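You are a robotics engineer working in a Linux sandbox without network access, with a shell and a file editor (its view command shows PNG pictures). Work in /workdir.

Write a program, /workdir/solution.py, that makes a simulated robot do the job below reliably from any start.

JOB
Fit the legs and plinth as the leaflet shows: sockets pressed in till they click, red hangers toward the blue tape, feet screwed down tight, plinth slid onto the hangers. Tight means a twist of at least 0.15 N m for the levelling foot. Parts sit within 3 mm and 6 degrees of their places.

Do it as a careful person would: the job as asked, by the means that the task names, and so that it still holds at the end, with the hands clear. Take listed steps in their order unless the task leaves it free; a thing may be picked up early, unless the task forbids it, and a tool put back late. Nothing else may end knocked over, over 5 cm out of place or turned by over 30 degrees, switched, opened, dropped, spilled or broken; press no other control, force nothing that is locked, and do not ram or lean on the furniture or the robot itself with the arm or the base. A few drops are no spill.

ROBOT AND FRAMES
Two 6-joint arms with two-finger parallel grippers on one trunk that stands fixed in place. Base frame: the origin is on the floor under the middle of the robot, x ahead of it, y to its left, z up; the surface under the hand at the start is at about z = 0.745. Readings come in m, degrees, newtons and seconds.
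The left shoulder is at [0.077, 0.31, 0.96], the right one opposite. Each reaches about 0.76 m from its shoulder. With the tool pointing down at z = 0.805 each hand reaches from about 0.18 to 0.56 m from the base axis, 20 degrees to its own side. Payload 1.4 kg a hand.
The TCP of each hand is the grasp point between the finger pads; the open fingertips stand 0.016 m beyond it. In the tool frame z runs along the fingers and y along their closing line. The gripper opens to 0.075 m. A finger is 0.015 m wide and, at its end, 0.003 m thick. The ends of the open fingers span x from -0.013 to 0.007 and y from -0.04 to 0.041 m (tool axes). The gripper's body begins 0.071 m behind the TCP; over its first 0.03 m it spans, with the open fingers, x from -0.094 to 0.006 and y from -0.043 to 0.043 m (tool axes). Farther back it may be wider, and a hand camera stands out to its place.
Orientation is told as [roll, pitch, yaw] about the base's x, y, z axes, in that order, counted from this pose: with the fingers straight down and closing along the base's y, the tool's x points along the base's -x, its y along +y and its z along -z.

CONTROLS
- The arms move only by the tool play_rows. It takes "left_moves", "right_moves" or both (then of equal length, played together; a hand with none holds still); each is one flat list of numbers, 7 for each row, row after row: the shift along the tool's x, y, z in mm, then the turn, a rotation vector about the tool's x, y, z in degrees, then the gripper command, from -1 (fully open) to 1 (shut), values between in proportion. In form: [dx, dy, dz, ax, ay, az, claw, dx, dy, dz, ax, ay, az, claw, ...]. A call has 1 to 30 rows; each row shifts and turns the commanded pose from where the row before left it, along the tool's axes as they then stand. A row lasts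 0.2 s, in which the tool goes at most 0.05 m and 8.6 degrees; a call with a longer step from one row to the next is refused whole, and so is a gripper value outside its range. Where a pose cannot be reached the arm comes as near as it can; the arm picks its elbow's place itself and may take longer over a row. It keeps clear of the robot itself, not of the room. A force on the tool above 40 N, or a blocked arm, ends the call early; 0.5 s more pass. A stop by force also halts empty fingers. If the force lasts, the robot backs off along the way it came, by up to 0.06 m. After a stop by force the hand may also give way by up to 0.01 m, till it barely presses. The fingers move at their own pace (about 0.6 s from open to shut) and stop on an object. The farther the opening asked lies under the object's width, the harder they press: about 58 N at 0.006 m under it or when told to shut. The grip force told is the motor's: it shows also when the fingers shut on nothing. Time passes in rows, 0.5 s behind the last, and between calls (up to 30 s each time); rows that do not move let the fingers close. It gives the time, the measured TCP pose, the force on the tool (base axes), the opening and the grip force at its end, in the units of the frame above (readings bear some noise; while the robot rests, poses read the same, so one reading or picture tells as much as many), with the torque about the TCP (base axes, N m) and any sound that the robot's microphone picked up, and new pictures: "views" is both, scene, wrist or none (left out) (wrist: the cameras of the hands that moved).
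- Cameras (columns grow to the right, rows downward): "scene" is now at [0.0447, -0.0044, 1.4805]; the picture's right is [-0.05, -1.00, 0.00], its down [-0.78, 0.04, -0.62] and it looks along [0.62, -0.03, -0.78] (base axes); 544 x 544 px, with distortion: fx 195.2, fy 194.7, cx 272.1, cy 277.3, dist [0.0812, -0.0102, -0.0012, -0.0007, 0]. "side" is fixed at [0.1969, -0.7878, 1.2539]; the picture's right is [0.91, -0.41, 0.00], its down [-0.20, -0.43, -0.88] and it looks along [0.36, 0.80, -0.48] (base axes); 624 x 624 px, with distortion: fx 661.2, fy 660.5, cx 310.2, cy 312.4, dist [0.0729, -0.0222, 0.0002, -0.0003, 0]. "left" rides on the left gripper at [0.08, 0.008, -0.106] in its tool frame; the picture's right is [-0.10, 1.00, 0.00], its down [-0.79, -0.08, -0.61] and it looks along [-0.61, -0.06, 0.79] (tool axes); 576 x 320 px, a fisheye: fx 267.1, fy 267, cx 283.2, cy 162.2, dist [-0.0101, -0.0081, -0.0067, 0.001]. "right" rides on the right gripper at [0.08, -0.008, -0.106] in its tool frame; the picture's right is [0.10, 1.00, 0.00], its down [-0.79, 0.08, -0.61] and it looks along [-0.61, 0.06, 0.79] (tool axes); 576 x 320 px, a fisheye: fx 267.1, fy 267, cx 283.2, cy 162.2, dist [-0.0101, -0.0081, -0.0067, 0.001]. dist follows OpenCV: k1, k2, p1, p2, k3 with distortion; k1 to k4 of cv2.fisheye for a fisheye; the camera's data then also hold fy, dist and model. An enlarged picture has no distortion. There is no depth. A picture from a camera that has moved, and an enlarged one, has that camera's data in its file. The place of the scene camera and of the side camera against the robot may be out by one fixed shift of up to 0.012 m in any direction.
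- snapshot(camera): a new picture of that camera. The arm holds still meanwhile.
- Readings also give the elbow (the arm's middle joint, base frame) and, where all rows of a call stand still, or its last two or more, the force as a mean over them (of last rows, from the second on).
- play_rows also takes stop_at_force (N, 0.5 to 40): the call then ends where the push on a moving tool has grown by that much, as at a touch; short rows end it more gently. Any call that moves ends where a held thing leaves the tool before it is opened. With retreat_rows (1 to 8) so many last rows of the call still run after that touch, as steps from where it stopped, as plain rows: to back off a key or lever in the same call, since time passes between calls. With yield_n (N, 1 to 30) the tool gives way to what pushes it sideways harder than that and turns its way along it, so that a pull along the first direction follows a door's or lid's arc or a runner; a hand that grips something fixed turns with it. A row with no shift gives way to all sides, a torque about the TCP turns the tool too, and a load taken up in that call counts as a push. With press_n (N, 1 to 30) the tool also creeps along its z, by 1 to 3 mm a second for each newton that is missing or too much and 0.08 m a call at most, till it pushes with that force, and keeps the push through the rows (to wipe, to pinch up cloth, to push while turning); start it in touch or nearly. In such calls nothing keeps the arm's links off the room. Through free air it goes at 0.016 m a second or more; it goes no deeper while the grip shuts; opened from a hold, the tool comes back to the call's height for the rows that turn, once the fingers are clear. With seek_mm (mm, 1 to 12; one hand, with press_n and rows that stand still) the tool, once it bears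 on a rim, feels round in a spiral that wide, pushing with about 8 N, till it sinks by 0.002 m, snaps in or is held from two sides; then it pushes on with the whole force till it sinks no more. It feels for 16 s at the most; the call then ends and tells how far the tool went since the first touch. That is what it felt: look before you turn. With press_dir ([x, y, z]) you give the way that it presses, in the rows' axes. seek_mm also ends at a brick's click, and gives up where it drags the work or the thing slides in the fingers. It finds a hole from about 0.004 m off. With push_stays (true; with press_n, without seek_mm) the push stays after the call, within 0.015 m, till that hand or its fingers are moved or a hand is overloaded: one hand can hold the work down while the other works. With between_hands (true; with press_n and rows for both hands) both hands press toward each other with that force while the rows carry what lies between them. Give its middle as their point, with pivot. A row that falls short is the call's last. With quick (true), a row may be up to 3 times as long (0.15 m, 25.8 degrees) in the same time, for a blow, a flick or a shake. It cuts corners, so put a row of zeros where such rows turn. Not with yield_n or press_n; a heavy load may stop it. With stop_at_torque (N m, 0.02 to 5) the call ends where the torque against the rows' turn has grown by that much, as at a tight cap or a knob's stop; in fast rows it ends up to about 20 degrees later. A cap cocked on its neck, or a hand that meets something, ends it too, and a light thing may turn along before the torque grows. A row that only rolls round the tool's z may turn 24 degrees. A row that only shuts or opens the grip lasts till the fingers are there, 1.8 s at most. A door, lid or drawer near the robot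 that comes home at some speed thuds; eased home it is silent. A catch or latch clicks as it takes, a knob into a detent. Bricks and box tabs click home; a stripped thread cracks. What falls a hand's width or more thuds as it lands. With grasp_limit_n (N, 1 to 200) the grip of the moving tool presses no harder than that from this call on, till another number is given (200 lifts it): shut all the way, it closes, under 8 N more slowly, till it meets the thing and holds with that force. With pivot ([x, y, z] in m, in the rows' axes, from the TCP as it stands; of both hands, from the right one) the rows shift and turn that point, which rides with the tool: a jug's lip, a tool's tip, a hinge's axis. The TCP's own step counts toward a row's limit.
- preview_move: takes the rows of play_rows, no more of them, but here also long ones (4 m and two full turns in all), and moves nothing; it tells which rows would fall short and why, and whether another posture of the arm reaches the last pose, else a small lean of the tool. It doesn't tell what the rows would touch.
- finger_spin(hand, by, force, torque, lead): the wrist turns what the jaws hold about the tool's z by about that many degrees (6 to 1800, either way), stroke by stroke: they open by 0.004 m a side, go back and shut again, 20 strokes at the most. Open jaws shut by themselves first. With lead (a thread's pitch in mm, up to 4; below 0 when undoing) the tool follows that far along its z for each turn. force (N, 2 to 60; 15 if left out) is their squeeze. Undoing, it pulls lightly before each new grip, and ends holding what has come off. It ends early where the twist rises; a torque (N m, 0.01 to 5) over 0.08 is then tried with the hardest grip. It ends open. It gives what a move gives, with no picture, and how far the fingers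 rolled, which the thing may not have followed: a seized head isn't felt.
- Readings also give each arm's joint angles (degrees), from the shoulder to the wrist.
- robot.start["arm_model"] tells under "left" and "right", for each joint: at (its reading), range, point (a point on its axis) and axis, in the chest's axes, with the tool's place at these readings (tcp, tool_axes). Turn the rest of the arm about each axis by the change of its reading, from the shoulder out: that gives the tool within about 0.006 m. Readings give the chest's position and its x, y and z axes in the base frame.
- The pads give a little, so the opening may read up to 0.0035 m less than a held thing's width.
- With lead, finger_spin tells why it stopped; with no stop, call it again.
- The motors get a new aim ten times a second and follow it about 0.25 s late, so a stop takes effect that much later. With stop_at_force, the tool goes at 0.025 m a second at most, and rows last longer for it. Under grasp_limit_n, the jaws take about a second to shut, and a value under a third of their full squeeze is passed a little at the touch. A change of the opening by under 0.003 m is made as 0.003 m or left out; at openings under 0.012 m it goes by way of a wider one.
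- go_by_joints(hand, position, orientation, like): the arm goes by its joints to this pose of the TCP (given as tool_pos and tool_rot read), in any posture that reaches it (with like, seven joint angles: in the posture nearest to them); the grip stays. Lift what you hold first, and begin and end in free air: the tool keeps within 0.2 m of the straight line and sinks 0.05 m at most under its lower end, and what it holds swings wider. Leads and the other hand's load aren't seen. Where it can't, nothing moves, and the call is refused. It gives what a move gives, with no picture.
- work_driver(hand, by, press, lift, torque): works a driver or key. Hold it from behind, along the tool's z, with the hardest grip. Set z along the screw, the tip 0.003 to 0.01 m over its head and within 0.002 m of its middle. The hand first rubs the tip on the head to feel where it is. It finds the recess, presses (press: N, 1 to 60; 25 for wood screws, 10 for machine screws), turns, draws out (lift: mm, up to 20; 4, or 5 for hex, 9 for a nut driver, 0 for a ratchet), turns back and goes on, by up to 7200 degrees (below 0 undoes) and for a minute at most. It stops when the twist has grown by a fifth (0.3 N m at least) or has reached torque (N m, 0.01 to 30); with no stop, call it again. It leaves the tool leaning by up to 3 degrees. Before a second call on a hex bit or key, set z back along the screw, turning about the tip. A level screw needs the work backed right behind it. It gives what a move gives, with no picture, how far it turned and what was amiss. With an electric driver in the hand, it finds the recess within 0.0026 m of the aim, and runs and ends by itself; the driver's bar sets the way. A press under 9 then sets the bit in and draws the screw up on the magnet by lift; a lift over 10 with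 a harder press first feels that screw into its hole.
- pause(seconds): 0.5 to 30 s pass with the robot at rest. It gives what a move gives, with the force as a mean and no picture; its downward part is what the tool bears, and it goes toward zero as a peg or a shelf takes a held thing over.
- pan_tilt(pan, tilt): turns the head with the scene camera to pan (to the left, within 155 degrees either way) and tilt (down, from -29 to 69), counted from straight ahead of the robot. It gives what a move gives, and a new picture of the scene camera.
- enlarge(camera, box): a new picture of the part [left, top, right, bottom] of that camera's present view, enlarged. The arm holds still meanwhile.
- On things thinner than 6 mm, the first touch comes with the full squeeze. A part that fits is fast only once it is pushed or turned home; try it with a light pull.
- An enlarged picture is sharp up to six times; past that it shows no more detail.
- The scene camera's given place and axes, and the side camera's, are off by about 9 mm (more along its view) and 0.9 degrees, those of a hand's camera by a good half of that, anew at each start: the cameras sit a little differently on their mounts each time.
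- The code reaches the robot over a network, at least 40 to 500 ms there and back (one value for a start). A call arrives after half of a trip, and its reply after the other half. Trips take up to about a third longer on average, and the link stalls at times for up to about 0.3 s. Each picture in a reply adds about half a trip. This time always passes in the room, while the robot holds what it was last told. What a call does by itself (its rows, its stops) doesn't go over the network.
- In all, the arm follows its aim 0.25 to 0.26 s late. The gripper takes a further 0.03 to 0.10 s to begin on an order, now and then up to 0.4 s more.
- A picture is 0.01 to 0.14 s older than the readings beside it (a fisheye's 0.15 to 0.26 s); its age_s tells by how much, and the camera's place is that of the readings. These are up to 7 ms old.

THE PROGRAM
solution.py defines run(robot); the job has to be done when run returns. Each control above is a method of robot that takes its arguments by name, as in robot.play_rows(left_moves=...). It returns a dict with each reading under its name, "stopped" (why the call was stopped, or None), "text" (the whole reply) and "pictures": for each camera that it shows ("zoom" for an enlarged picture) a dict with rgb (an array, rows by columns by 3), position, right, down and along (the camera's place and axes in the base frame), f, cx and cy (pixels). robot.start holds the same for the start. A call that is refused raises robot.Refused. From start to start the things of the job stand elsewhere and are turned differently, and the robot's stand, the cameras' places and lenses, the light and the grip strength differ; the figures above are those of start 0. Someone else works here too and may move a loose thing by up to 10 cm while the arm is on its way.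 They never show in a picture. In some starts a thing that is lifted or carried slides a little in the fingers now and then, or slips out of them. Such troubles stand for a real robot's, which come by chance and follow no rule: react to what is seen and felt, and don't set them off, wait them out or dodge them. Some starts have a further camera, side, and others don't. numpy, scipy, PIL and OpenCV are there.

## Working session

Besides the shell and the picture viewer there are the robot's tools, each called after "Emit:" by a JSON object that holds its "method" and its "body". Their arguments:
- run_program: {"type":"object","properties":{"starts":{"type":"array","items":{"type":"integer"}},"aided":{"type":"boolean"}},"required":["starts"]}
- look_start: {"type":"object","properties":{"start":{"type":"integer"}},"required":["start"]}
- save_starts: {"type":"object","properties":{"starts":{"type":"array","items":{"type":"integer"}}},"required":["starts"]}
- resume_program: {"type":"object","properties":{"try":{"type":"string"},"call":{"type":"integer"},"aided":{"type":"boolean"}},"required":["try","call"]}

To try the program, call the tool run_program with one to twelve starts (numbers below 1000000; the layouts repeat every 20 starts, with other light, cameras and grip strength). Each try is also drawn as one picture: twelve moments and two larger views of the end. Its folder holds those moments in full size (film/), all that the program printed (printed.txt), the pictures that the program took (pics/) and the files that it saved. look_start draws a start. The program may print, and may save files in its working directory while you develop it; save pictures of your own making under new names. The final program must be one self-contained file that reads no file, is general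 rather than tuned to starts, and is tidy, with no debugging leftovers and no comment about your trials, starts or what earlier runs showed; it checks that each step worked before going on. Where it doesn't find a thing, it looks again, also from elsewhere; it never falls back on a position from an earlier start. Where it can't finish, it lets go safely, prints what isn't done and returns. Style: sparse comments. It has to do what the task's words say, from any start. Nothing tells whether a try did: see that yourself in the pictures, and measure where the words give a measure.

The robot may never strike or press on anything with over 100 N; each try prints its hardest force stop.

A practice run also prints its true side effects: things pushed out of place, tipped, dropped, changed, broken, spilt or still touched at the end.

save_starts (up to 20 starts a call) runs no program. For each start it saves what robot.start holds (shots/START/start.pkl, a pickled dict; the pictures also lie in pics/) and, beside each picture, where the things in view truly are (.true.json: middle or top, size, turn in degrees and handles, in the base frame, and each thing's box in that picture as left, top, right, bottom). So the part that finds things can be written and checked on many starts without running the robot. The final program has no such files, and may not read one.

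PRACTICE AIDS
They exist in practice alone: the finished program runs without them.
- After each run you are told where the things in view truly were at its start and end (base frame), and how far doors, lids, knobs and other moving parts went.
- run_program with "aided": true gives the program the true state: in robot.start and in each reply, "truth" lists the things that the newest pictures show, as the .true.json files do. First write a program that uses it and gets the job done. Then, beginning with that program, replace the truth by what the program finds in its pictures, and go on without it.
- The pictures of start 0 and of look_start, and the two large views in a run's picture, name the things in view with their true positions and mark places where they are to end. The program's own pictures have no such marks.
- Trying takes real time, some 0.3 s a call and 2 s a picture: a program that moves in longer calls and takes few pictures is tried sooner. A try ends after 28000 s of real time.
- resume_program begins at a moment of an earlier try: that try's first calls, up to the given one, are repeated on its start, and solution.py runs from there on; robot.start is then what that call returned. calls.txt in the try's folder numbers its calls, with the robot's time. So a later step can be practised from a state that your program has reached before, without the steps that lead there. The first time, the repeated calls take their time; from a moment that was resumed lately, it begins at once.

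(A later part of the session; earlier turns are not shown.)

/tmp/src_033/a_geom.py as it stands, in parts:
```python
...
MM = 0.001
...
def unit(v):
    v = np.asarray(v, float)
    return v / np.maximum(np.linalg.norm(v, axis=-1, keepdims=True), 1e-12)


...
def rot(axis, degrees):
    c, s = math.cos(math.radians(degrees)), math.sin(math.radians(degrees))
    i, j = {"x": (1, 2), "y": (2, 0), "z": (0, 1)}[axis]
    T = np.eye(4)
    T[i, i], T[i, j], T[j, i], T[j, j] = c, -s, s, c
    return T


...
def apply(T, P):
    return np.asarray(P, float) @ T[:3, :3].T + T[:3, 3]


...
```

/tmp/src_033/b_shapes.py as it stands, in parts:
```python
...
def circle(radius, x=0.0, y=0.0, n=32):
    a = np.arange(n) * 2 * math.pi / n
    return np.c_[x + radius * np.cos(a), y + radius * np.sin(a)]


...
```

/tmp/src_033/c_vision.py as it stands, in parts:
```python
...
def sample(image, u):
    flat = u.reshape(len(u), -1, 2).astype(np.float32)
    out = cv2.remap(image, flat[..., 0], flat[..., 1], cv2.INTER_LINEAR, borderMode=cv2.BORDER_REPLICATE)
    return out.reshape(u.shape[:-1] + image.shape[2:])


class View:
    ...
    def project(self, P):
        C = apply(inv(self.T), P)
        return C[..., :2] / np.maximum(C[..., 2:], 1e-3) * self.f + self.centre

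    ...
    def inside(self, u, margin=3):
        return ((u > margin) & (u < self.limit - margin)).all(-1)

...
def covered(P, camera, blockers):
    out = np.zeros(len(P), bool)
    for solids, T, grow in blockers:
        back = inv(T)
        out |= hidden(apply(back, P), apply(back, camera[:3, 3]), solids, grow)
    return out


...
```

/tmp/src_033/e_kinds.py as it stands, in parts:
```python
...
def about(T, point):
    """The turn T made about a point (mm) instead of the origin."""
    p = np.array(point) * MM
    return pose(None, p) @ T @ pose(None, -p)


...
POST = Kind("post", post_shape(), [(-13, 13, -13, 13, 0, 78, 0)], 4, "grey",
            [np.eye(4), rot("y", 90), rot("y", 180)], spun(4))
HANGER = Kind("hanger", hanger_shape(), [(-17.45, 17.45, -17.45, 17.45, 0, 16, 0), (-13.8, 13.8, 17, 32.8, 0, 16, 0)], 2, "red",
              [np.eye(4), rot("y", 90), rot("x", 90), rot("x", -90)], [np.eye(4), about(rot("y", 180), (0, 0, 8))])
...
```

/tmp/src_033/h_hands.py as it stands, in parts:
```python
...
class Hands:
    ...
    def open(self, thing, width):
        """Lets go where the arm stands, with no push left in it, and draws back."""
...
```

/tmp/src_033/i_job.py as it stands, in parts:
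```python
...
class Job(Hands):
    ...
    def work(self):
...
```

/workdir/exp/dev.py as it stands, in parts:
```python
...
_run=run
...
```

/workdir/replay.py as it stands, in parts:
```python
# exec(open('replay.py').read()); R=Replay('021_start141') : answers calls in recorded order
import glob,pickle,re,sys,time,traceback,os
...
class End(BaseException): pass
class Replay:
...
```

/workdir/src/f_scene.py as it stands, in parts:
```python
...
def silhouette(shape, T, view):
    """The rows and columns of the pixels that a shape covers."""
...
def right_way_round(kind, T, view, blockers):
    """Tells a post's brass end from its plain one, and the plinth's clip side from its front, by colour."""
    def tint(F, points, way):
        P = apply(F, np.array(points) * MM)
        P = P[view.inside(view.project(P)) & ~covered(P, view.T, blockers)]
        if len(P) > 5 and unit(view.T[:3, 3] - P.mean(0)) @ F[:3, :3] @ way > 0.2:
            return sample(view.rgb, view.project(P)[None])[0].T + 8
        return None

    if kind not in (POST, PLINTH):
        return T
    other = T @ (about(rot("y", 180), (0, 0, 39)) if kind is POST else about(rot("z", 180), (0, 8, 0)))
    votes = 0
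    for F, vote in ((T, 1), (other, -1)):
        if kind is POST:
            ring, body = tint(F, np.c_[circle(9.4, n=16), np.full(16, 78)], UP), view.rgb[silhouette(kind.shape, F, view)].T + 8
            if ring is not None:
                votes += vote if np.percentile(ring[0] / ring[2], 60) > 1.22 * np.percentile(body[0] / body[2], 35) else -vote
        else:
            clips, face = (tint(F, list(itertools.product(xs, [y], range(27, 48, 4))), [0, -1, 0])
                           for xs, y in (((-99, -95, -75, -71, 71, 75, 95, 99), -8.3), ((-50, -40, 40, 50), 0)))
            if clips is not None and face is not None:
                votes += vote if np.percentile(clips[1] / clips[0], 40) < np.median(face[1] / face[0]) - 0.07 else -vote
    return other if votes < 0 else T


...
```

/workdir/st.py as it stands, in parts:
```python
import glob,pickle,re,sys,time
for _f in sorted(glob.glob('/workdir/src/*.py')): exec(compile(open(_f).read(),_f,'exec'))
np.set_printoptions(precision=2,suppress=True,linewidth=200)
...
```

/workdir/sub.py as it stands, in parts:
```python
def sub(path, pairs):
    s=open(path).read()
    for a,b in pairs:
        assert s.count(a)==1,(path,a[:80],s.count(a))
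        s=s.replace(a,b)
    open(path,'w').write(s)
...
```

```bash
cd /workdir; cat > /tmp/ed.py <<'EOF'
import sys;sys.path.insert(0,'/workdir')
from sub import *
sub('src/f_scene.py',[('''np.percentile(ring[0] / ring[2], 60) > 1.22 * np.percentile(body[0] / body[2], 35)''','''np.percentile(ring[1] / ring[2], 60) > 1.2 * np.percentile(body[1] / body[2], 35)''')])
EOF
python3 /tmp/ed.py; cat exp/dev.py; cat st.py; ls runs/027_start304 | head -20
```

```text
import pickle, traceback, time
np.set_printoptions(precision=2, suppress=True, linewidth=250)
LOG=open('log.txt','w');DBG=[0];CUR={}
def log(*a):
    r=CUR.get('r');print(f"[{len(r.rec)-1} {r.clock:.0f}]" if r else '',*[np.round(x,3 if np.abs(x).max()<1.001 and np.ndim(x) else 2) if isinstance(x,(np.ndarray,float)) else x for x in a],file=LOG,flush=True)
def mmdeg(x): return x*np.r_[[1000]*3,[57.3]*3]
def _draw(name,view,items,blockers=()):
    im=(255*(view.rgb/255.)**.6).astype(np.uint8)[:,:,::-1].copy()
    for sh,T in items:
        P,u,n=seen_edges(sh,T,view,blockers)
        for q in u: cv2.circle(im,(int(round(q[0]*8)),int(round(q[1]*8))),8,(0,255,0),-1,cv2.LINE_AA,3)
    DBG[0]+=1;cv2.putText(im,f'{DBG[0]} {name}',(4,22),0,.7,(255,255,0),2)
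    cv2.imwrite(f'dbg_{DBG[0]:03d}_{name.replace(" ","_")}.jpg',im,[1,85]);return DBG[0]
def dbg(name,view,shape,T,found,blockers=()):
    log(f'    #{_draw(name,view,[(shape,found.T)],blockers)}',name,f'{found.support:.2f}/{found.count}',np.round(mmdeg(offset(T,found.T)),1))
def dbg_scene(s):
    log(f'    #{_draw("scene",s.view,[(t.kind.shape,t.T) for t in s.things])} SURVEY board',s.board.T[:2,3],yaw_of(s.board.T),s.board_fit.support,'missing',[s.missing(k) for k in PARTS],[(t.kind.name,t.info[0],round(float(t.info[2]),2)) for t in s.loose if t.info[2]<.76])
def dbg_more(s): log('    MORE missing',[s.missing(k) for k in PARTS],[(t.kind.name,t.info) for t in s.loose[-2:] if hasattr(t,'info')])
class Recorder:
    def __init__(s, robot):
        s._r, s.start, s.Refused, s.rec, s.clock = robot, robot.start, robot.Refused, [], 0
        s._keep('start', {}, robot.start)
    def _keep(s, name, k, r):
        s.clock=r.get('clock',s.clock)
        s.rec.append(dict(call=name, args=k, **{a: (v if a != 'pictures' else {c: {x: y for x, y in p.items() if x != 'rgb'} for c, p in v.items()}) for a, v in r.items()}))
        if r.get('heard') or r.get('stopped'): log('      !',name,r.get('heard'),r.get('stopped'))
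        if 'out of reach' in r.get('text',''): log('      !',[l[:170] for l in r['text'].split('\n') if 'out of reach' in l])
        if s.clock>LIMIT: raise SystemExit('time')
    def __getattr__(s, name):
        def f(**k):
            r = getattr(s._r, name)(**k); s._keep(name, k, r)
            return r
        return f
    def save(s): pickle.dump(s.rec, open('rec.pkl', 'wb'))
LIMIT=1700
_run=run
def run(robot):
    r=CUR['r']=Recorder(robot);t0=time.time()
    try: _run(r)
    except BaseException: log(traceback.format_exc())
    finally: log('END real',time.time()-t0,'cpu',time.process_time());r.save()
STATES={}
def state_of(job):
    s=job.scene
    return dict(arms=[(a.errors,a.mount,a.ordered,a.claw,{k:(v if k!='rgb' else np.zeros(v.shape,np.uint8)[:,:,:0]) for k,v in a.lens.items()}) for a in job.arms],arm=job.arms.index(job.arm) if job.arm else None,
      fix=s.fix,board=s.board.T,tray=s.tray.T,leaflet=s.leaflet.T,loose=[(t.kind.name,t.T) for t in s.loose],places=[(bool(p.thing),p.at,p.done) for p in s.places])
_step=Job.step
def _logged_step(job,place,begun):
    n=len(CUR['r'].rec)-1;STATES[n]=state_of(job);pickle.dump(STATES,open('states.pkl','wb'))
    log('STEP',place.kind.name,job.scene.places.index(place))
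    return _step(job,place,begun)
Job.step=_logged_step
import glob,pickle,re,sys,time
for _f in sorted(glob.glob('/workdir/src/*.py')): exec(compile(open(_f).read(),_f,'exec'))
np.set_printoptions(precision=2,suppress=True,linewidth=200)
def log(*a): print(*a)
def mmdeg(x): return x*np.r_[[1000]*3,[57.3]*3]
KN={k.name:k for k in PARTS+(BOARD,TRAY,LEAFLET)}
class Dummy:
    def __init__(s): s.start=pickle.load(open('/workdir/shots/0/start.pkl','rb'))
def load(run,n=None):
    S=pickle.load(open(f'/workdir/runs/{run}/states.pkl','rb'));n=max(k for k in S if n is None or k<=n);st=S[n];job=Job(Dummy());s=job.scene
    for a,(e,m,o,c,l) in zip(job.arms,st['arms']): a.errors,a.mount,a.ordered,a.claw,a.read=e,m,o,c,o
    s.fix=st['fix'];s.board=Thing(BOARD,st['board']);s.tray=Thing(TRAY,st['tray']);s.leaflet=Thing(LEAFLET,st['leaflet']);s.loose=[Thing(KN[k],T) for k,T in st['loose']]
    for p,(has,at,done) in zip(s.places,st['places']):
        if has: p.fill(Thing(p.kind,np.eye(4)),at[2,3]-p.T[2,3]);p.done=done
    s.move_board(s.board.T);return job
calls.txt
dbg_001_scene.jpg
dbg_002_fingers.jpg
dbg_003_calibrate.jpg
dbg_004_calibrate.jpg
dbg_005_calibrate.jpg
dbg_006_calibrate.jpg
dbg_007_fingers.jpg
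dbg_008_calibrate.jpg
dbg_009_calibrate.jpg
dbg_010_calibrate.jpg
dbg_011_calibrate.jpg
dbg_012_scene.jpg
dbg_013_locate_socket.jpg
dbg_014_in_hand.jpg
dbg_015_floor_1.00.jpg
dbg_016_in_hand.jpg
dbg_017_floor_1.00.jpg
dbg_018_in_hand.jpg
dbg_019_floor_1.00.jpg
```

```bash
cd /workdir; cat exp/e16.py; cat > /tmp/t.py <<'EOF'
import sys
src=sys.argv[1]
exec(open('replay.py').read().replace('/workdir/src/',src+'/'))
def log(*a): pass
dbg=dbg_scene=dbg_more=log
_rw=right_way_round
def right_way_round(kind,T,view,blockers):
    F0=_rw(kind,T,view,blockers)
    if kind is POST and view.T[2,3]<1.3 and view.rgb.shape[1]!=1360:
        for flip,F in enumerate((F0,F0@about(rot('y',180),(0,0,39)))):
            P=apply(F,np.c_[circle(9.4, n=16), np.full(16, 78)]*MM);P = P[view.inside(view.project(P)) & ~covered(P, view.T, blockers)]
            if len(P)>5 and unit(view.T[:3,3]-P.mean(0))@F[:3,2]>.2:
                ring=sample(view.rgb,view.project(P)[None])[0].T+8;body=view.rgb[silhouette(POST.shape,F,view)].T+8
                print(run_,'plain' if flip else 'brass',f'up {F[2,2]:.1f} old {np.percentile(ring[0]/ring[2],60):.2f} new {np.percentile(ring[1]/ring[2],60)/np.percentile(body[1]/body[2],35):.2f}',flush=True)
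    return F0
for run_ in sys.argv[2:]:
    R=Replay(run_)
    try:
        if run_.startswith('033'):
            CUR={'r':R};g=dict(globals());s=open('exp/e16.py').read();exec(s);_run(R)
        else:
            job=Job(R);_s=job.step
            def step(place,begun):
                if place.kind is HANGER: raise End('posts done')
                return _s(place,begun)
            job.step=step;job.work()
    except End as e: print(run_,e)
EOF
(timeout 560 python3 /tmp/t.py /tmp/src_033 $(ls runs | grep ^033) > /tmp/o1 2>&1 & timeout 560 python3 /tmp/t.py /tmp/src_027 027_start307 027_start309 027_start301 > /tmp/o2 2>&1; wait); cat /tmp/o1 /tmp/o2 | tail -90
```

```text
LIMIT=400
def _work16(job):
    s=job.scene
    try: job.prepare(0)
    except Trouble as e: log('TROUBLE',e);return
    for t in [t for t in s.loose if t.kind in (POST,PLINTH)]:
        try:
            if job.look_out(t,job.arms): T=t.T;job.locate(t);log('LOC',t.kind.name,angle(T[:3,2],t.T[:3,2]),angle(T[:3,0],t.T[:3,0]))
        except Trouble as e: log('TROUBLE',e);return
    for p in s.places: p.done=True
Job.work=_work16
Traceback (most recent call last):
  File "/tmp/t.py", line 20, in <module>
    CUR={'r':R};g=dict(globals());s=open('exp/e16.py').read();exec(s);_run(R)
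                                                                      ^^^^
NameError: name '_run' is not defined. Did you mean: 'run'?
027_start307 brass up 1.0 old 3.05 new 2.28
027_start307 brass up 1.0 old 3.30 new 2.15
027_start307 brass up 1.0 old 2.86 new 2.01
027_start307 brass up 1.0 old 2.93 new 2.13
027_start307 posts done
027_start309 brass up 1.0 old 3.15 new 2.27
027_start309 brass up 1.0 old 3.18 new 2.15
027_start309 brass up 1.0 old 3.13 new 2.23
027_start309 brass up 1.0 old 3.14 new 2.15
027_start309 posts done
027_start301 brass up 1.0 old 2.71 new 1.85
027_start301 brass up 1.0 old 2.86 new 2.13
027_start301 brass up 1.0 old 3.65 new 2.62
027_start301 brass up 1.0 old 3.27 new 2.29
027_start301 brass up 1.0 old 2.26 new 2.00
027_start301 plain up -0.0 old 1.12 new 1.02
027_start301 plain up -0.0 old 1.13 new 1.02
027_start301 brass up 1.0 old 2.87 new 2.26
027_start301 posts done
```

```bash
cd /workdir; sed -i 's/_run(R)/run(R)/' /tmp/t.py; (timeout 560 python3 /tmp/t.py /tmp/src_033 $(ls runs | grep ^033 | head -6) > /tmp/o1 2>&1 & timeout 560 python3 /tmp/t.py /tmp/src_033 $(ls runs | grep ^033 | tail -6) > /tmp/o2 2>&1; wait); cat /tmp/o1 /tmp/o2 | awk '{printf "%s | ", $0} NR%3==0{print ""}'
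```

```text
033_start1006 brass up 1.0 old 3.71 new 2.26 | 033_start1006 brass up 1.0 old 3.75 new 2.26 | 033_start1006 brass up 1.0 old 3.03 new 2.17 | 
033_start1006 brass up 1.0 old 3.60 new 2.19 | 033_start1010 brass up 1.0 old 3.29 new 2.21 | 033_start1010 brass up 1.0 old 3.38 new 2.10 | 
033_start1010 brass up 1.0 old 3.40 new 2.24 | 033_start1010 brass up 1.0 old 3.52 new 2.22 | 033_start1012 brass up 1.0 old 3.36 new 2.23 | 
033_start1012 brass up 1.0 old 3.41 new 2.21 | 033_start1012 brass up 1.0 old 3.41 new 2.15 | 033_start1012 brass up 1.0 old 2.92 new 2.12 | 
033_start1020 brass up 1.0 old 3.86 new 2.33 | 033_start1020 brass up 1.0 old 3.81 new 2.34 | 033_start1020 brass up 1.0 old 3.31 new 2.22 | 
033_start1020 brass up 1.0 old 3.29 new 2.08 | 033_start1024 brass up 1.0 old 3.25 new 2.15 | 033_start1024 brass up 1.0 old 3.23 new 2.18 | 
033_start1024 brass up 1.0 old 3.14 new 2.15 | 033_start1024 brass up 1.0 old 2.94 new 2.07 | 033_start1054 brass up 1.0 old 3.44 new 2.21 | 
033_start1054 brass up 1.0 old 3.42 new 2.20 | 033_start1054 brass up 1.0 old 2.81 new 1.80 | 033_start1063 brass up 1.0 old 2.90 new 1.97 | 
033_start1063 brass up 1.0 old 3.01 new 2.06 | 033_start1063 brass up 1.0 old 3.09 new 2.13 | 033_start1063 brass up 1.0 old 2.71 new 2.11 | 
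033_start1065 brass up 1.0 old 3.14 new 2.25 | 033_start1065 brass up 1.0 old 3.26 new 2.24 | 033_start1065 brass up 1.0 old 3.46 new 2.37 | 
033_start1068 brass up 1.0 old 2.86 new 2.21 | 033_start1068 brass up 1.0 old 2.78 new 2.18 | 033_start1068 brass up 1.0 old 2.83 new 2.11 | 
033_start1068 brass up 1.0 old 2.69 new 2.02 | 033_start1071 brass up 1.0 old 3.19 new 2.20 | 033_start1071 brass up 1.0 old 3.21 new 2.21 | 
033_start1071 plain up -0.0 old 1.19 new 1.10 | 033_start1074 brass up 1.0 old 3.07 new 2.14 | 033_start1074 brass up 1.0 old 3.10 new 2.14 | 
033_start1074 brass up 1.0 old 2.37 new 1.71 | 033_start1079 brass up 1.0 old 3.40 new 2.13 | 033_start1079 brass up 1.0 old 3.34 new 2.14 | 
033_start1079 brass up 1.0 old 3.08 new 2.00 | 033_start1079 brass up 1.0 old 3.18 new 2.03 | 
```

```bash
cd /workdir; cat mock.py | head -80; cat src/g_plan.py
```

```text
import sys,glob,pickle,time,traceback,os
for _f in sorted(glob.glob('/workdir/src/*.py')): exec(compile(open(_f).read(),_f,'exec'))
np.set_printoptions(precision=2,suppress=True,linewidth=200)
VERB=os.environ.get('V');OUT=[]
def log(*a):
    if VERB: print(*a)
    if a[0]=='MOVE': OUT.append(f"{a[1][0].upper()}{a[2][:2]}{'' if a[4] else '~'}{a[3]:.0f}")
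    if a[0] in('TROUBLE','DRAG','HIT','REACH'): OUT.append(' '.join(map(str,a)))
def dbg(*a,**k): pass
def dbg_scene(*a): pass
dbg_more=dbg_scene
def mmdeg(x): return x*np.r_[[1000]*3,[57.3]*3]
KN={k.name:k for k in PARTS+(BOARD,TRAY,LEAFLET)}
class Mock:
    def __init__(s,n):
        s.start=pickle.load(open(f'shots/{n}/start.pkl','rb'));s.things=[Thing(KN[k],T) for k,T in pickle.load(open(f'shots/scene{n}.pkl','rb'))]
        s.board=[t for t in s.things if t.kind is BOARD][0];s.cmd={h:Arm(s,h).read for h in SIDE};s.T=dict(s.cmd);s.w={h:.075 for h in SIDE};s.held={};s.on={};s.clock=0;s.calls=0;s.pics=0;s.hits=set();s.P=places()
    def reply(s,**k):
        r={'stopped':None,'text':'','left_joint angles':[0]*7,'right_joint angles':[0]*7};s.calls+=1
        for h in SIDE:
            r.update({h+'_tool_pos':s.T[h][:3,3],h+'_tool_rot':Rotation.from_matrix((s.T[h]@DOWN)[:3,:3]).as_euler('xyz',degrees=True),h+'_width':s.w[h],h+'_ft_force':[0,0,0],h+'_ft_torque':[0,0,0.6],h+'_grip_force':0})
        r.update(k);return r
    class Refused(Exception): pass
    def go_by_joints(s,hand,position,orientation,like):
        s.cmd[hand]=s.T[hand];return s.reply()
    def enlarge(s,camera,box):
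        s.pics+=1;return s.reply(pictures={'zoom':dict(rgb=np.zeros((8,8,3)),f=1,cx=4,cy=4)})
    def seat(s,t):
        for p in s.P:
            T=s.board.T@p.T
            if p.kind is t.kind and size((t.T-T)[:2,3])<.03 and t.T[2,2]>.9: return T
    def play_rows(s,stop_at_torque=None,grasp_limit_n=None,**k):
        (key,rows),=k.items();h=key[:-6];rows=np.reshape(rows,(-1,7));extra={};s.clock+=.7+.2*len(rows)
        assert 1<=len(rows)<=30 and np.linalg.norm(rows[:,:3],axis=1).max()<=50 and np.linalg.norm(rows[:,3:6],axis=1).max()<=8.6
        for r in rows:
            old=s.T[h];s.cmd[h]=s.cmd[h]@pose(turn(np.radians(r[3:6])),r[:3]*MM);T=s.cmd[h];w=.0375*(1-r[6])
            q=joints(h,T)
            if slack(q)<-1 and ('R',s.calls) not in s.hits: s.hits.add(('R',s.calls));log('REACH',np.round(q))
            if h in s.held and w>s.w[h]:
                t=s.held.pop(h)[0];S=s.seat(t)
                if S is not None:
                    if t not in s.on: t.T=raised(S,.0105 if t.kind is FOOT else 0)
                    s.on[t]=inv(s.board.T)@t.T
            if h in s.held:
                t,H=s.held[h]
                if t in s.on and t.kind is FOOT:
                    gap=t.T[2,3]-s.seat(t)[2,3]+offset(old,T)[5]/6.28*.003
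                    t.T=raised(t.T,max(gap,0)-(t.T[2,3]-s.seat(t)[2,3]))
                    if gap<0: s.cmd[h]=old;extra['stopped']='torque';break
                elif t in s.on:
                    B=T@H@inv(s.on[t]);s.board.T=pose(level(B),[*B[:2,3],BOARD_Z])
                    for u in s.on: u.T=s.board.T@s.on[u]
                else:
                    t.T=T@H;S=s.seat(t);z=(S[2,3] if S is not None else JOB.scene.grounded(t.kind.shape,t.T)[2,3])-t.T[2,3]
                    if S is not None and t.kind is FOOT: z+=.0105
                    if S is not None and z>-.002: T=moved(T,(S-t.T)[:3,3]*[1,1,0]);t.T=T@H
                    if z>0: T=raised(T,z);t.T=T@H
                    if z>.02 and t.kind is SOCKET: extra['heard']='snap'
            else:
                s.w[h]=w
                if w<.001:
                    c=(T@PAD)[:3,3];t=min([t for t in s.things if t.kind in PARTS],key=lambda t:Bulk([t],0).gap(c[None],reach=1,over=0))
                    G=inv(t.T)@T;s.w[h]=.016 if t.kind is PLINTH else .0424 if t.kind is FOOT else .026 if t.kind is POST else (.0502 if abs(G[1,1])>.7 else .0349) if t.kind is HANGER else (.0345 if (G@PAD)[2,3]>.006 else .05);s.held[h]=(t,inv(T)@t.T)
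            s.T[h]=T
            b=hand_balls(h,s.w[h],s.w[h]);b[:,3]=np.maximum(0,b[:,3]-.004);mine=s.held.get(h,[None])[0]
            for t in s.things:
                if t is not mine and size(t.middle-T[:3,3])<.45:
                    P=apply(T,b[:,:3]);g=Bulk([t],0).gap(P,b[:,3],over=0)
                    if mine and mine not in s.on and s.seat(mine) is None and t.kind not in(TRAY,BOARD): g=min(g,Bulk([t],0).gap(apply(mine.T,mine.kind.shape.points[::4]),over=0))
                    if g<-.001 and (s.calls,t) not in s.hits: s.hits.add((s.calls,t));log('HIT',t.kind.name,f'{g*1000:.0f}',[f.name for f in traceback.extract_stack()][-5:-3])
        return s.reply(**extra)
def search(shape,guesses,*a,**k):
    if not hasattr(shape,'corners'): return Fit(np.eye(4),1,99)
    c=[t for t in R.things if t.kind.shape is shape] or [R.board];t=min(c,key=lambda t:size((t.T-guesses[0])[:3,3]))
    return Fit(nearest_alike(t.kind,t.T,guesses[0]),1,99)
def hunt(shape,T,*a,**k): return search(shape,[T])
def fit(shape,T,*a,**k): return search(shape,[T])
def right_way_round(kind,T,*a): return T
def survey(s):
    s.loose=[Thing(t.kind,t.T) for t in R.things if t.kind in PARTS and t not in R.on]


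# ---------------------------------------------------------------- choosing grips and ways

PAD = shift(1.5 * MM, 0, 10 * MM)
PLAY = 13 * MM
FAR_LEANS = np.arange(41, 52, 1.0)
# Where the pads meet each part (mm), the yaw of their closing line, the width there (mm), a cost
# and, if not all will do, the tilts.
CONTACTS = {
    SOCKET: [((0, 0, 13.5), 0, 34.5, 0), ((0, 0, 2), 0, 50, 8)],
    POST: [((0, 0, 48), 0, 26, 0), ((0, 0, 64), 0, 26, 1), ((0, 0, 32), 0, 26, 1), ((0, 0, 15), 0, 26, 2),
           ((4, 0, 70), 0, 26, 7, *(90 - FAR_LEANS)), ((-4, 0, 8), 0, 26, 7, *(-90 - FAR_LEANS)),
           ((7, 0, 73), 0, 26, 14, *(90 - FAR_LEANS)), ((-7, 0, 5), 0, 26, 14, *(-90 - FAR_LEANS))],
    HANGER: [((0, 0, 12), 90, 34.9, 0), ((0, 0, 12), -90, 34.9, 0), ((0, 7.7, 12), 0, 50.2, 2), ((0, 7.7, 12), 180, 50.2, 2)],
    FOOT: [((0, 0, 22), 0, 42.4, 0)],
    PLINTH: [((x, 8, 72), yaw, 16, abs(x) / 25) for x in (0, 25, -25, 50, -50) for yaw in (0, 180)]
    + [((x, -1.2 - 6 * math.sin(a) - 5.5 * abs(math.cos(a)), 42), 90 * side, 35.5, 16, -side * math.degrees(a))
       for x in (85, -85) for side in (1, -1) for a in np.radians([37.5, 41, 45, 49, 52.5, 60, 75, 90, 105, 120])],
}
MARGINS = {TRAY: 0, BOARD: 0, TRUNK: 0, LEAFLET: 8 * MM}
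REGRIP, GRAZING = 7.0, 100.0
SCOOP_TILT, SCOOP_WIDTH = 35, 42 * MM


class Bulk:
    """Things as boxes, to tell how much room they leave."""

    def __init__(self, things, margin=None):
        self.boxes = []
        for thing in things:
            grow = MARGINS.get(thing.kind, 1.5 * MM if thing.place else 3 * MM) if margin is None else margin
            for centre, half, radius in thing.kind.boxes:
                T = thing.T @ pose(None, centre)
                self.boxes.append((T, half, radius, grow, np.abs(T[:3, :3]) @ (half + [radius, radius, 0]) + grow))

    def gap(self, P, radii=0.0, reach=10 * MM, over=None):
        """The least gap, up to `reach`, that each set of balls leaves. With `over`, all lower than that is left out."""
        flat, radii = P.reshape(-1, 3), np.broadcast_to(radii, P.shape[:-1]).ravel()
        gaps = np.full(len(flat), float(reach)) if over is not None else np.minimum(flat[:, 2] - TABLE_Z - radii, reach)
        for T, half, radius, grow, extent in self.boxes:
            if over is not None and T[2, 3] + extent[2] < over:
                continue
            near = np.nonzero(np.abs(flat[:, 1] - T[1, 3]) < extent[1] + reach + radii)[0]
            near = near[(np.abs(flat[near] - T[:3, 3]) < extent + reach + radii[near, None]).all(1)]
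            x, y, z = (np.abs((flat[near] - T[:3, 3]) @ T[:3, :3]) - half).T
            side = np.hypot(np.maximum(x, 0), np.maximum(y, 0)) + np.minimum(np.maximum(x, y), 0) - radius
            apart = np.hypot(np.maximum(side, 0), np.maximum(z, 0)) + np.minimum(np.maximum(side, z), 0)
            gaps[near] = np.minimum(gaps[near], apart - grow - radii[near])
        return gaps.reshape(P.shape[:-1]).min(-1)

    def room(self, tools, balls, reach=10 * MM):
        """The gap that the hand leaves at each tool pose."""
        tools = np.asarray(tools)
        return self.gap(balls[..., :3] @ np.swapaxes(tools[..., :3, :3], -1, -2) + tools[..., None, :3, 3], balls[..., 3], reach)


def freedom(arm, tools, away=0.0):
    """Roughly the degrees that the arm has left to its nearest limit."""
    tools = np.array(tools)
    tools[..., :3, 3] += away - arm.errors[12:15] * MM
    q = joints(arm.hand, tools) - arm.errors[:6]
    return np.minimum(slack(q), (q[..., 2] - 28) / 1.6)


def strain(arm, tools, away=0.0):
    """The cost of the arm's posture at each tool pose, and a step away from it."""
    free = np.minimum(freedom(arm, tools), freedom(arm, tools, away))
    lean = np.degrees(np.arccos(np.clip(-np.asarray(tools)[..., 2, 2], -1, 1)))
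    cost = (lean / 22)**2 + (np.maximum(0, 20 - free) / 7)**2 + 6 * np.maximum(0, 3 - free)
    return np.where((free > 1) & (lean < 72), cost, np.inf)


def crowding(gap):
    return np.where(gap > -2.5 * MM, (np.maximum(0, 8 * MM - gap) / (4 * MM))**2 + GRAZING * (gap < 0.8 * MM), np.inf)


def lifted(arm, T, z=None):
    """T at the height z, drawn in and leaned as far as the elbow and the wrist demand."""
    T = T if z is None else raised(T, z - T[2, 3])
    for _ in range(15):
        q = joints(arm.hand, T) - arm.errors[:6]
        inward = unit([0.06 - T[0, 3], 0.3 * SIDE[arm.hand] - T[1, 3], 0])
        T = nudged(T, np.r_[inward * 6 * MM * (q[2] < 36), np.cross(UP, inward) * 0.03 * (q[3] > 84)])
    return T


def tipped(degrees):
    """The plinth that lies on its clips, raised by its upper edge: it rocks on the clips, then on its lower edge."""
    return about(rot("x", -min(degrees, 20.4)), (0, -8.3, 22.3)) @ rot("x", -max(0, degrees - 20.4))


def scooping(T, G):
    """Tool poses that bring a fingertip under the edge of the plinth at T and lift it to where the fingers shut at G,
    and those that then stand it up."""
    tilt, edge = max(0, 90 - angle(T[:3, 2], UP)), np.array([0, 0, 0.088])
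    flat, shut = T @ inv(tipped(tilt)), tipped(SCOOP_TILT) @ G
    pad = apply(tipped(SCOOP_TILT), edge + [0, (0.016 - SCOOP_WIDTH) / 2, 0])
    lifting = [moved(shut, apply(tipped(degrees), edge) - pad) for degrees in np.arange(tilt, max(25, tilt + 1), 4)]
    raising = [tipped(degrees) @ G for degrees in np.linspace(SCOOP_TILT, 90, 20)]
    return flat @ np.array([moved(lifting[0], [0, 0, 0.018])] + lifting + [shut]), flat @ np.array(raising)


class Grips:
    """Tool poses in a part's axes, each with the turns that make no difference to the part."""

    def __init__(self, kind, arms, rows=None):
        if rows is None:
            own = Bulk([Thing(kind, shift(z=1))], 0)
            rows = [(shift(*np.array(point) * MM) @ rot("z", yaw) @ rot("y", tilt) @ DOWN @ inv(PAD), width * MM, cost)
                    for point, yaw, width, cost, *some in CONTACTS[kind] for tilt in some or np.arange(-180, 180, 7.5)]
            rows = [r for r in rows if own.room(raised(r[0], 1), hand_balls("left", r[1], r[1] + PLAY)) > 1 * MM]
        self.kind, self.arms = kind, arms
        self.tools = kind.same @ np.array([r[0] for r in rows])[:, None]
        self.widths, self.costs = np.array([r[1:] for r in rows]).T
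        self.dislike = np.zeros((len(arms),) + self.tools.shape[:2])
        self.balls = {arm: np.array([hand_balls(arm.hand, w, w + PLAY) for w in self.widths]) for arm in arms}

    def strains(self, arm, T, fitting):
        tools = T @ self.tools
        cost = strain(arm, tools, T[:3, :3] @ WAITING[self.kind][:3, 3] if fitting else UP * 0.03) + self.costs[:, None]
        if fitting:
            sight = np.degrees(np.arccos(np.clip(0.61 * tools[..., 2, 0] - 0.79 * tools[..., 2, 2], -1, 1)))
            cost = 2 * cost + (np.maximum(0, sight - 55) / 8)**2
        if fitting and self.kind is SOCKET:
            wrist = tools[..., :2, 3] + tools[..., :2, :3] @ [-0.044, 0, -0.22]
            cost += (np.linalg.norm(wrist - T[:2, 3], axis=-1) / 0.05)**2
        if fitting and self.kind is FOOT:
            cost += (8 / np.maximum(np.isfinite(cost).sum(1, keepdims=True), 0.5))**2
        return np.where(cost < 40, cost, np.inf)

    def rate(self, T, bulk, fitting=False):
        """The cost of holding the part at T, by arm, grip and turn."""
        costs = np.array([self.strains(arm, T, fitting) for arm in self.arms]) + self.dislike
        for arm, cost in zip(self.arms, costs):
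            grip, spin = np.nonzero(np.isfinite(cost))
            if len(grip):
                cost[grip, spin] += crowding(bulk.room(T @ self.tools[grip, spin], self.balls[arm][grip]))
        return costs


class Move:
    """Take the thing, its pose being counted as `start`, with the tool at G in its axes, and bring it to `goal`."""

    def __init__(self, cost, arm=None, thing=None, start=None, G=None, width=None, goal=None, last=True):
        self.cost, self.arm, self.thing, self.start = cost, arm, thing, start
        self.G, self.width, self.goal, self.last = G, width, goal, last


def cheapest(moves):
    return min(moves, key=lambda m: m.cost, default=Move(np.inf))


class Planner:
    def __init__(self, scene, arms):
        self.scene, self.arms = scene, arms
        self.grips = {kind: Grips(kind, arms) for kind in PARTS}
        self.dice = np.random.default_rng(0)

    def bulk(self, *without):
        trunk = Thing(TRUNK, shift(*np.mean([arm.errors[12:15] for arm in self.arms], 0) * MM))
        return Bulk([thing for thing in self.scene.things if thing not in without] + [trunk])

    def vary(self, amount):
        """Shuffles the costs of the grips, so that what has just failed is not planned again."""
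        for grips in self.grips.values():
            arms, tools, spins = grips.dislike.shape
            grips.dislike = amount * sum(self.dice.random((arms, *shape)) for shape in ((1, 1), (tools, 1), (1, spins)))

    def spots(self, kind, turns, bulk, keep_clear=None, far_too=False):
        """Level, roomy poses to put a part down at, with a cost. With keep_clear, away from the floor and from that."""
        scene, found = self.scene, []
        grid = [(x, y, 0) for x in np.arange(-0.125, 0.13, 0.03) for y in np.arange(-0.48, 0.481, 0.03)]
        grid = apply(scene.tray.T, [p for p in grid if abs(p[0] - MAT[0]) > 0.15 or abs(p[1] - MAT[1]) > 0.165])
        if keep_clear is None:
            grid = np.r_[grid, apply(scene.board.T, [(x * MM, y * MM, 0) for x in (-20, 0, 20) for y in (-85, -50, -12, 30, 70)])]
        grid[:, 2] = scene.ground(grid)
        tall = bulk.gap(grid[:, None] + UP * 0.025, 0, 0.1, over=0.78)
        x, y, _ = apply(inv(scene.tray.T), grid).T
        brink = 12 * (kind is FOOT) * ((x < -0.1) | (np.abs(y) > 0.43))
        far = [np.hypot(grid[:, 0] - 0.06, grid[:, 1] - 0.3 * SIDE[arm.hand]) for arm in self.arms]
        left, right = (np.maximum(np.abs(d - 0.35) - 0.06, 0) / 0.04 for d in far)
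        outer = [np.abs(d - 0.47) / 0.02 for d in far] if far_too else []
        for R in turns:
            R = moved(R, -apply(R, kind.shape.middle))
            R = raised(R, -apply(R, kind.shape.corners)[:, 2].min())
            P = apply(R, kind.shape.points[::5])
            under = np.concatenate([P[P[:, 2] < 6 * MM] * [1, 1, 0] + [x, y, 0] for x, y in square(16 * MM)])
            step = scene.ground((grid[:, None] + under).reshape(-1, 3)).reshape(len(grid), -1) - grid[:, 2:]
            # The ends of a long part may stand out over lower ground, but not bear on higher.
            fine = ((step == 0) | (step < 0) & (np.linalg.norm(under, axis=1) > 0.085)).all(1)
            for z in set(grid[fine, 2]):
                here = fine & (grid[:, 2] == z)
                fine[here] = bulk.gap(grid[here, None] + P, 0, 12 * MM, over=z + 3 * MM) > 9 * MM
            if keep_clear is not None and fine.any():
                fine[fine] = keep_clear.gap(grid[fine, None] + P, 0, 0.04, over=0) > 0.035
            cost = np.where(fine, (0.1 - tall) / 0.025 + brink, np.inf)
            chosen = set()
            for ease in (left + right, 2 * left, 2 * right):
                first = np.argmin(cost + ease)
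                chosen |= {first, np.argmin(cost + ease + 9 * (np.linalg.norm(grid - grid[first], axis=1) < 0.06))}
            chosen |= {np.argmin(cost + ease) for ease in outer}
            found += [(moved(R, grid[i]), cost[i] / 2) for i in sorted(chosen) if fine[i]]
        return found

    def route(self, thing, goals, bulk, fitting, turns=()):
        """The first move of the cheapest way to one of the goals, perhaps by way of putting the thing down."""
        grips = self.grips[thing.kind]
        start = grips.rate(thing.T, bulk)
        if not goals or not np.isfinite(start).any():
            return Move(np.inf)
        stops = goals + self.spots(thing.kind, turns, bulk, far_too=len(turns) > 12) if turns else goals
        rates = [grips.rate(T, bulk, fitting and i < len(goals)) for i, (T, _) in enumerate(stops)]
        holding, extra = np.array([r.min(-1) for r in rates]), np.array([cost for _, cost in stops])
        ending = np.arange(len(stops)) < len(goals)
        onward = np.where(ending, extra, np.inf)
        for _ in range(3):
            in_hand = (holding + onward[:, None, None]).min(0)
            onward = np.where(ending, extra, (holding + in_hand).min((1, 2)) + extra + REGRIP * (1 + (thing.kind is FOOT)))
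        total = start.min(-1) + holding + onward[:, None, None]
        stop, arm, grip = np.unravel_index(total.argmin(), total.shape)
        taken, put = start[arm, grip].argmin(), rates[stop][arm, grip].argmin()
        G = grips.tools[grip, put]
        return Move(total.min(), self.arms[arm], thing, thing.T @ grips.tools[grip, taken] @ inv(G), G, grips.widths[grip],
                    stops[stop][0], ending[stop])

    def intruders(self, kind, T, margin):
        """The loose things that lie where a thing of this kind is to be."""
        bulk = Bulk([Thing(kind, T)], margin)
        return [thing for thing in self.scene.loose if bulk.gap(apply(thing.T, thing.kind.shape.points), over=0) < 0]

    def out_of_the_way(self, thing, *boards):
        kind, bulk = thing.kind, self.bulk(thing)
        keep_clear = Bulk([Thing(BOARD, T) for T in (self.scene.board.T, *boards)] + [thing], 10 * MM)
        for rests in (kind.rests[:1], kind.steady):
            goals = self.spots(kind, [T for rest in rests for T in kind.lying(rest, 30)], bulk, keep_clear)
            move = self.route(thing, goals, bulk, False)
            if move.cost < GRAZING:
                break
        move.last = False
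        return move

    def towards(self, place, begun=None):
        """The next move that brings a part to the place, or clears the way for one."""
        kind, seat = place.kind, self.scene.board.T @ place.T
        things = [thing for thing in self.scene.loose if thing.kind is kind]
        for thing in self.intruders(kind, seat, 6 * MM):
            if thing.kind is not kind or len(things) > 1:
                return self.out_of_the_way(thing)
        best = cheapest(self.route(thing, [(seat, 0)], self.bulk(thing), True) for thing in things)
        things.sort(key=lambda t: self.grips[kind].rate(t.T, self.bulk(t)).min() + 3 * (t.T[2, 2] < 0.9) - 9 * (t is begun))
        for rests, enough in ((kind.rests[:1], REGRIP + 5), (kind.steady, np.inf)):
            turns = [T for rest in rests for T in kind.lying(rest, 15 if len(kind.same) > 2 and len(rests) == 1 else 30)]
            for thing in things:
                if best.cost < enough:
                    return best
                move = self.route(thing, [(seat, 0)], self.bulk(thing), True, turns)
                best = cheapest([best, move])
                if move.cost < GRAZING:
                    return best
        return best if best.cost < GRAZING or not things else cheapest([best, self.make_room(things, seat)])

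    def make_room(self, things, seat):
        """Moves a neighbour that keeps the hand from the parts or from their place."""
        wanted = []
        for T, thing in [(seat, None)] + [(thing.T, thing) for thing in things]:
            def rate(*without):
                return self.grips[things[0].kind].rate(T, self.bulk(thing, *without), thing is None).min()

            now, alone = min(rate(), 50), rate(*self.scene.loose)
            for other in self.scene.loose:
                apart = size(other.middle - T[:3, 3])
                if other is not thing and apart < 0.22 and alone < now - 3:
                    wanted.append((min(rate(other), 50) - now + 10 * apart, other))
        for _, other in sorted(wanted, key=lambda w: w[0]):
            move = self.out_of_the_way(other)
            if move.cost < GRAZING:
                return move
        return Move(np.inf)

    def hold_for(self, thing, *poses, fitting=False):
        """The best grip on a fitted thing, good also with the floor at each of the given poses."""
        grips = self.grips[thing.kind]
        cost = grips.rate(thing.T, self.bulk(thing), fitting)
        for T in poses:
            cost += [grips.strains(arm, T @ thing.place.at, False) for arm in self.arms]
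        arm, grip, spin = np.unravel_index(cost.argmin(), cost.shape)
        return Move(cost.min(), self.arms[arm], thing, thing.T, grips.tools[grip, spin], grips.widths[grip])

    def scoop(self, plinth):
        """The best grip by which to raise the plinth off its clips."""
        bulk, T, moves = self.bulk(plinth), plinth.T, []
        for arm, x, yaw, tilt in itertools.product(self.arms, np.arange(-3, 4) * 20 * MM, (0, 180), (0, -10, 10, -20, 20)):
            before = apply(T, list(itertools.product((x - 0.02, x + 0.02), [0], (0.088, 0.08, 0.1, 0.11, 0.12))))
            if self.scene.ground(before).max() < before[0, 2] - 5 * MM:
                G = shift(x, 8 * MM, 85 * MM) @ rot("z", yaw) @ rot("y", tilt) @ DOWN @ inv(PAD)
                tools = shift(z=9 * MM) @ np.concatenate(scooping(T, G))
                cost = strain(arm, tools, UP * 0.02) + crowding(bulk.room(tools, hand_balls(arm.hand, 0.016, SCOOP_WIDTH)))
                moves.append(Move(cost.max() + abs(x) / 0.02 + abs(tilt) / 3 + self.dice.random(), arm, plinth, T, G, 0.016))
        return cheapest(moves)

    def better_board(self):
        """Poses of the floor at which the rest of the work is much easier than now, the best first."""
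        scene, now = self.scene, self.scene.board.T
        todo = [p for p in scene.places if not p.done and p.kind in (SOCKET, FOOT, PLINTH)]
        legs, plinth = Bulk([Thing(p.kind, now @ p.T) for p in scene.places[:-1]], 1.5 * MM), self.grips[PLINTH]
        seated = now @ scene.places[-1].T @ plinth.tools
        extra = {PLINTH: np.array([crowding(legs.room(seated, plinth.balls[arm][:, None])) for arm in self.arms])}
        for thing in (thing for thing in scene.loose if thing.kind is PLINTH):
            extra[PLINTH] += np.minimum(plinth.rate(thing.T, Bulk([scene.tray])), 1.5 * REGRIP)

        def effort(B):
            strains = [np.array([self.grips[p.kind].strains(arm, B @ p.T, True) for arm in self.arms]) for p in todo]
            return sum(min(60, (cost + extra.get(p.kind, 0)).min()) * max(1, p.tries) for p, cost in zip(todo, strains))

        present, found = effort(now), []
        fixed, rim = Bulk([scene.tray, scene.leaflet]), BOARD.shape.points[:170] - UP * 0.012
        for dx, dy, yaw in itertools.product(np.arange(-0.1, 0.03, 0.02), np.arange(-0.04, 0.05, 0.02), range(-20, 21, 10)):
            B = moved(now, [dx, dy, 0]) @ rot("z", yaw)
            price = 8 + math.hypot(dx, dy) / 0.03 + abs(yaw) / 8
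            on_mat = np.abs(apply(inv(scene.tray.T), B[:3, 3])[:2] - MAT).max() < 0.085
            if on_mat and price + len(todo) < present and fixed.gap(apply(B, rim), over=TRAY_Z + 3 * MM) > 6 * MM:
                found.append((effort(B) + price, B))
        log("  board effort", present, min([cost for cost, _ in found], default=0))  #DBG
        return [B for cost, B in sorted(found, key=lambda f: f[0])[:12] if cost < present]

    def way(self, arm, start, goal, balls, bulk):
        """Tool poses that lead to the goal clear of everything: up, across by the joints and down, or else a way round."""
        ends = np.array([start, goal])
        room, free = np.minimum(bulk.room(ends, balls), 7 * MM), min(freedom(arm, ends).min() - 2, 0)

        def lack(tools, slope=0.08, most=11 * MM):
            apart = np.linalg.norm(np.array(tools)[:, None, :3, 3] - ends[:, :3, 3], axis=-1)
            wanted = np.minimum((room - 3 * MM + slope * apart).min(1), most)
            return max((wanted - bulk.room(tools, balls, most)).max(), (free - freedom(arm, tools).min()) * 3 * MM, 0)

        ways = []
        for z in np.arange(ends[:, 2, 3].min(), 1.06, 0.02):
            a, b = (lifted(arm, T, z) if z > T[2, 3] + 1e-6 else T for T in ends)
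            across = swing(arm.hand, a, b, 6)
            tools = line(start, a, 25 * MM) + across + line(b, goal, 20 * MM)
            ways.append((lack(tools), round(lack([a] + across, 1, 26 * MM), 3), z, tools))
            if not any(ways[-1][:2]):
                break
        short, _, _, tools = min(ways)
        if short > 2 * MM:
            round_about = self.detour(arm, start, goal, lambda A, B: not lack(swing(arm.hand, A, B, 3)))
            log("  detour", short / MM, len(round_about))  #DBG
            if round_about:
                return [T for A, B in zip(round_about, round_about[1:]) for T in swing(arm.hand, A, B, 3)]
        if short > 9 * MM:
            raise Trouble("there is no clear way for the hand")
        return tools

    def detour(self, arm, start, goal, clear):
        """Poses from start to goal with clear swings between them: two random trees are grown till they meet."""
        trees = [[(joints(arm.hand, T), [T])] for T in (start, goal)]
        a, b = trees[0][0][0], trees[1][0][0]
        for i in range(1500):
            own, other = trees[i % 2], trees[1 - i % 2]
            aim = a + (b - a) * self.dice.random() + self.dice.normal(0, 18, 6)
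            q, path = min(own, key=lambda node: size(node[0] - aim))
            q = q + unit(aim - q) * self.dice.uniform(3, 20)
            path = path + [links(arm.hand, q)[6]]
            if clear(*path[-2:]):
                own.append((q, path))
                rest = min(other, key=lambda node: size(node[0] - q))[1]
                if clear(path[-1], rest[-1]):
                    path = rest + path[::-1] if i % 2 else path + rest[::-1]
                    for k in range(len(path) - 2, 0, -1):
                        if clear(path[k - 1], path[k + 1]):
                            del path[k]
                    return path
        return []

    def stroke(self, foot):
        """The arm, the grip and the span of yaw (degrees) that turn a foot the farthest clockwise in one go."""
        grips, bulk, best = self.grips[FOOT], self.bulk(foot), (0, None, None, 0)
        T = pose(None, foot.T[:3, 3])
        for arm, costs in zip(self.arms, grips.rate(T, bulk)):
            for tools, cost in zip(grips.tools, costs):
                for first in np.nonzero(np.isfinite(cost))[0]:
                    run = cost[first - np.arange(11)]
                    worth = np.arange(11) / (4 + np.maximum.accumulate(run))
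                    if worth.max() > best[0]:
                        best = worth.max(), arm, tools[first], 15 * worth.argmax()
        return best[1:]
```

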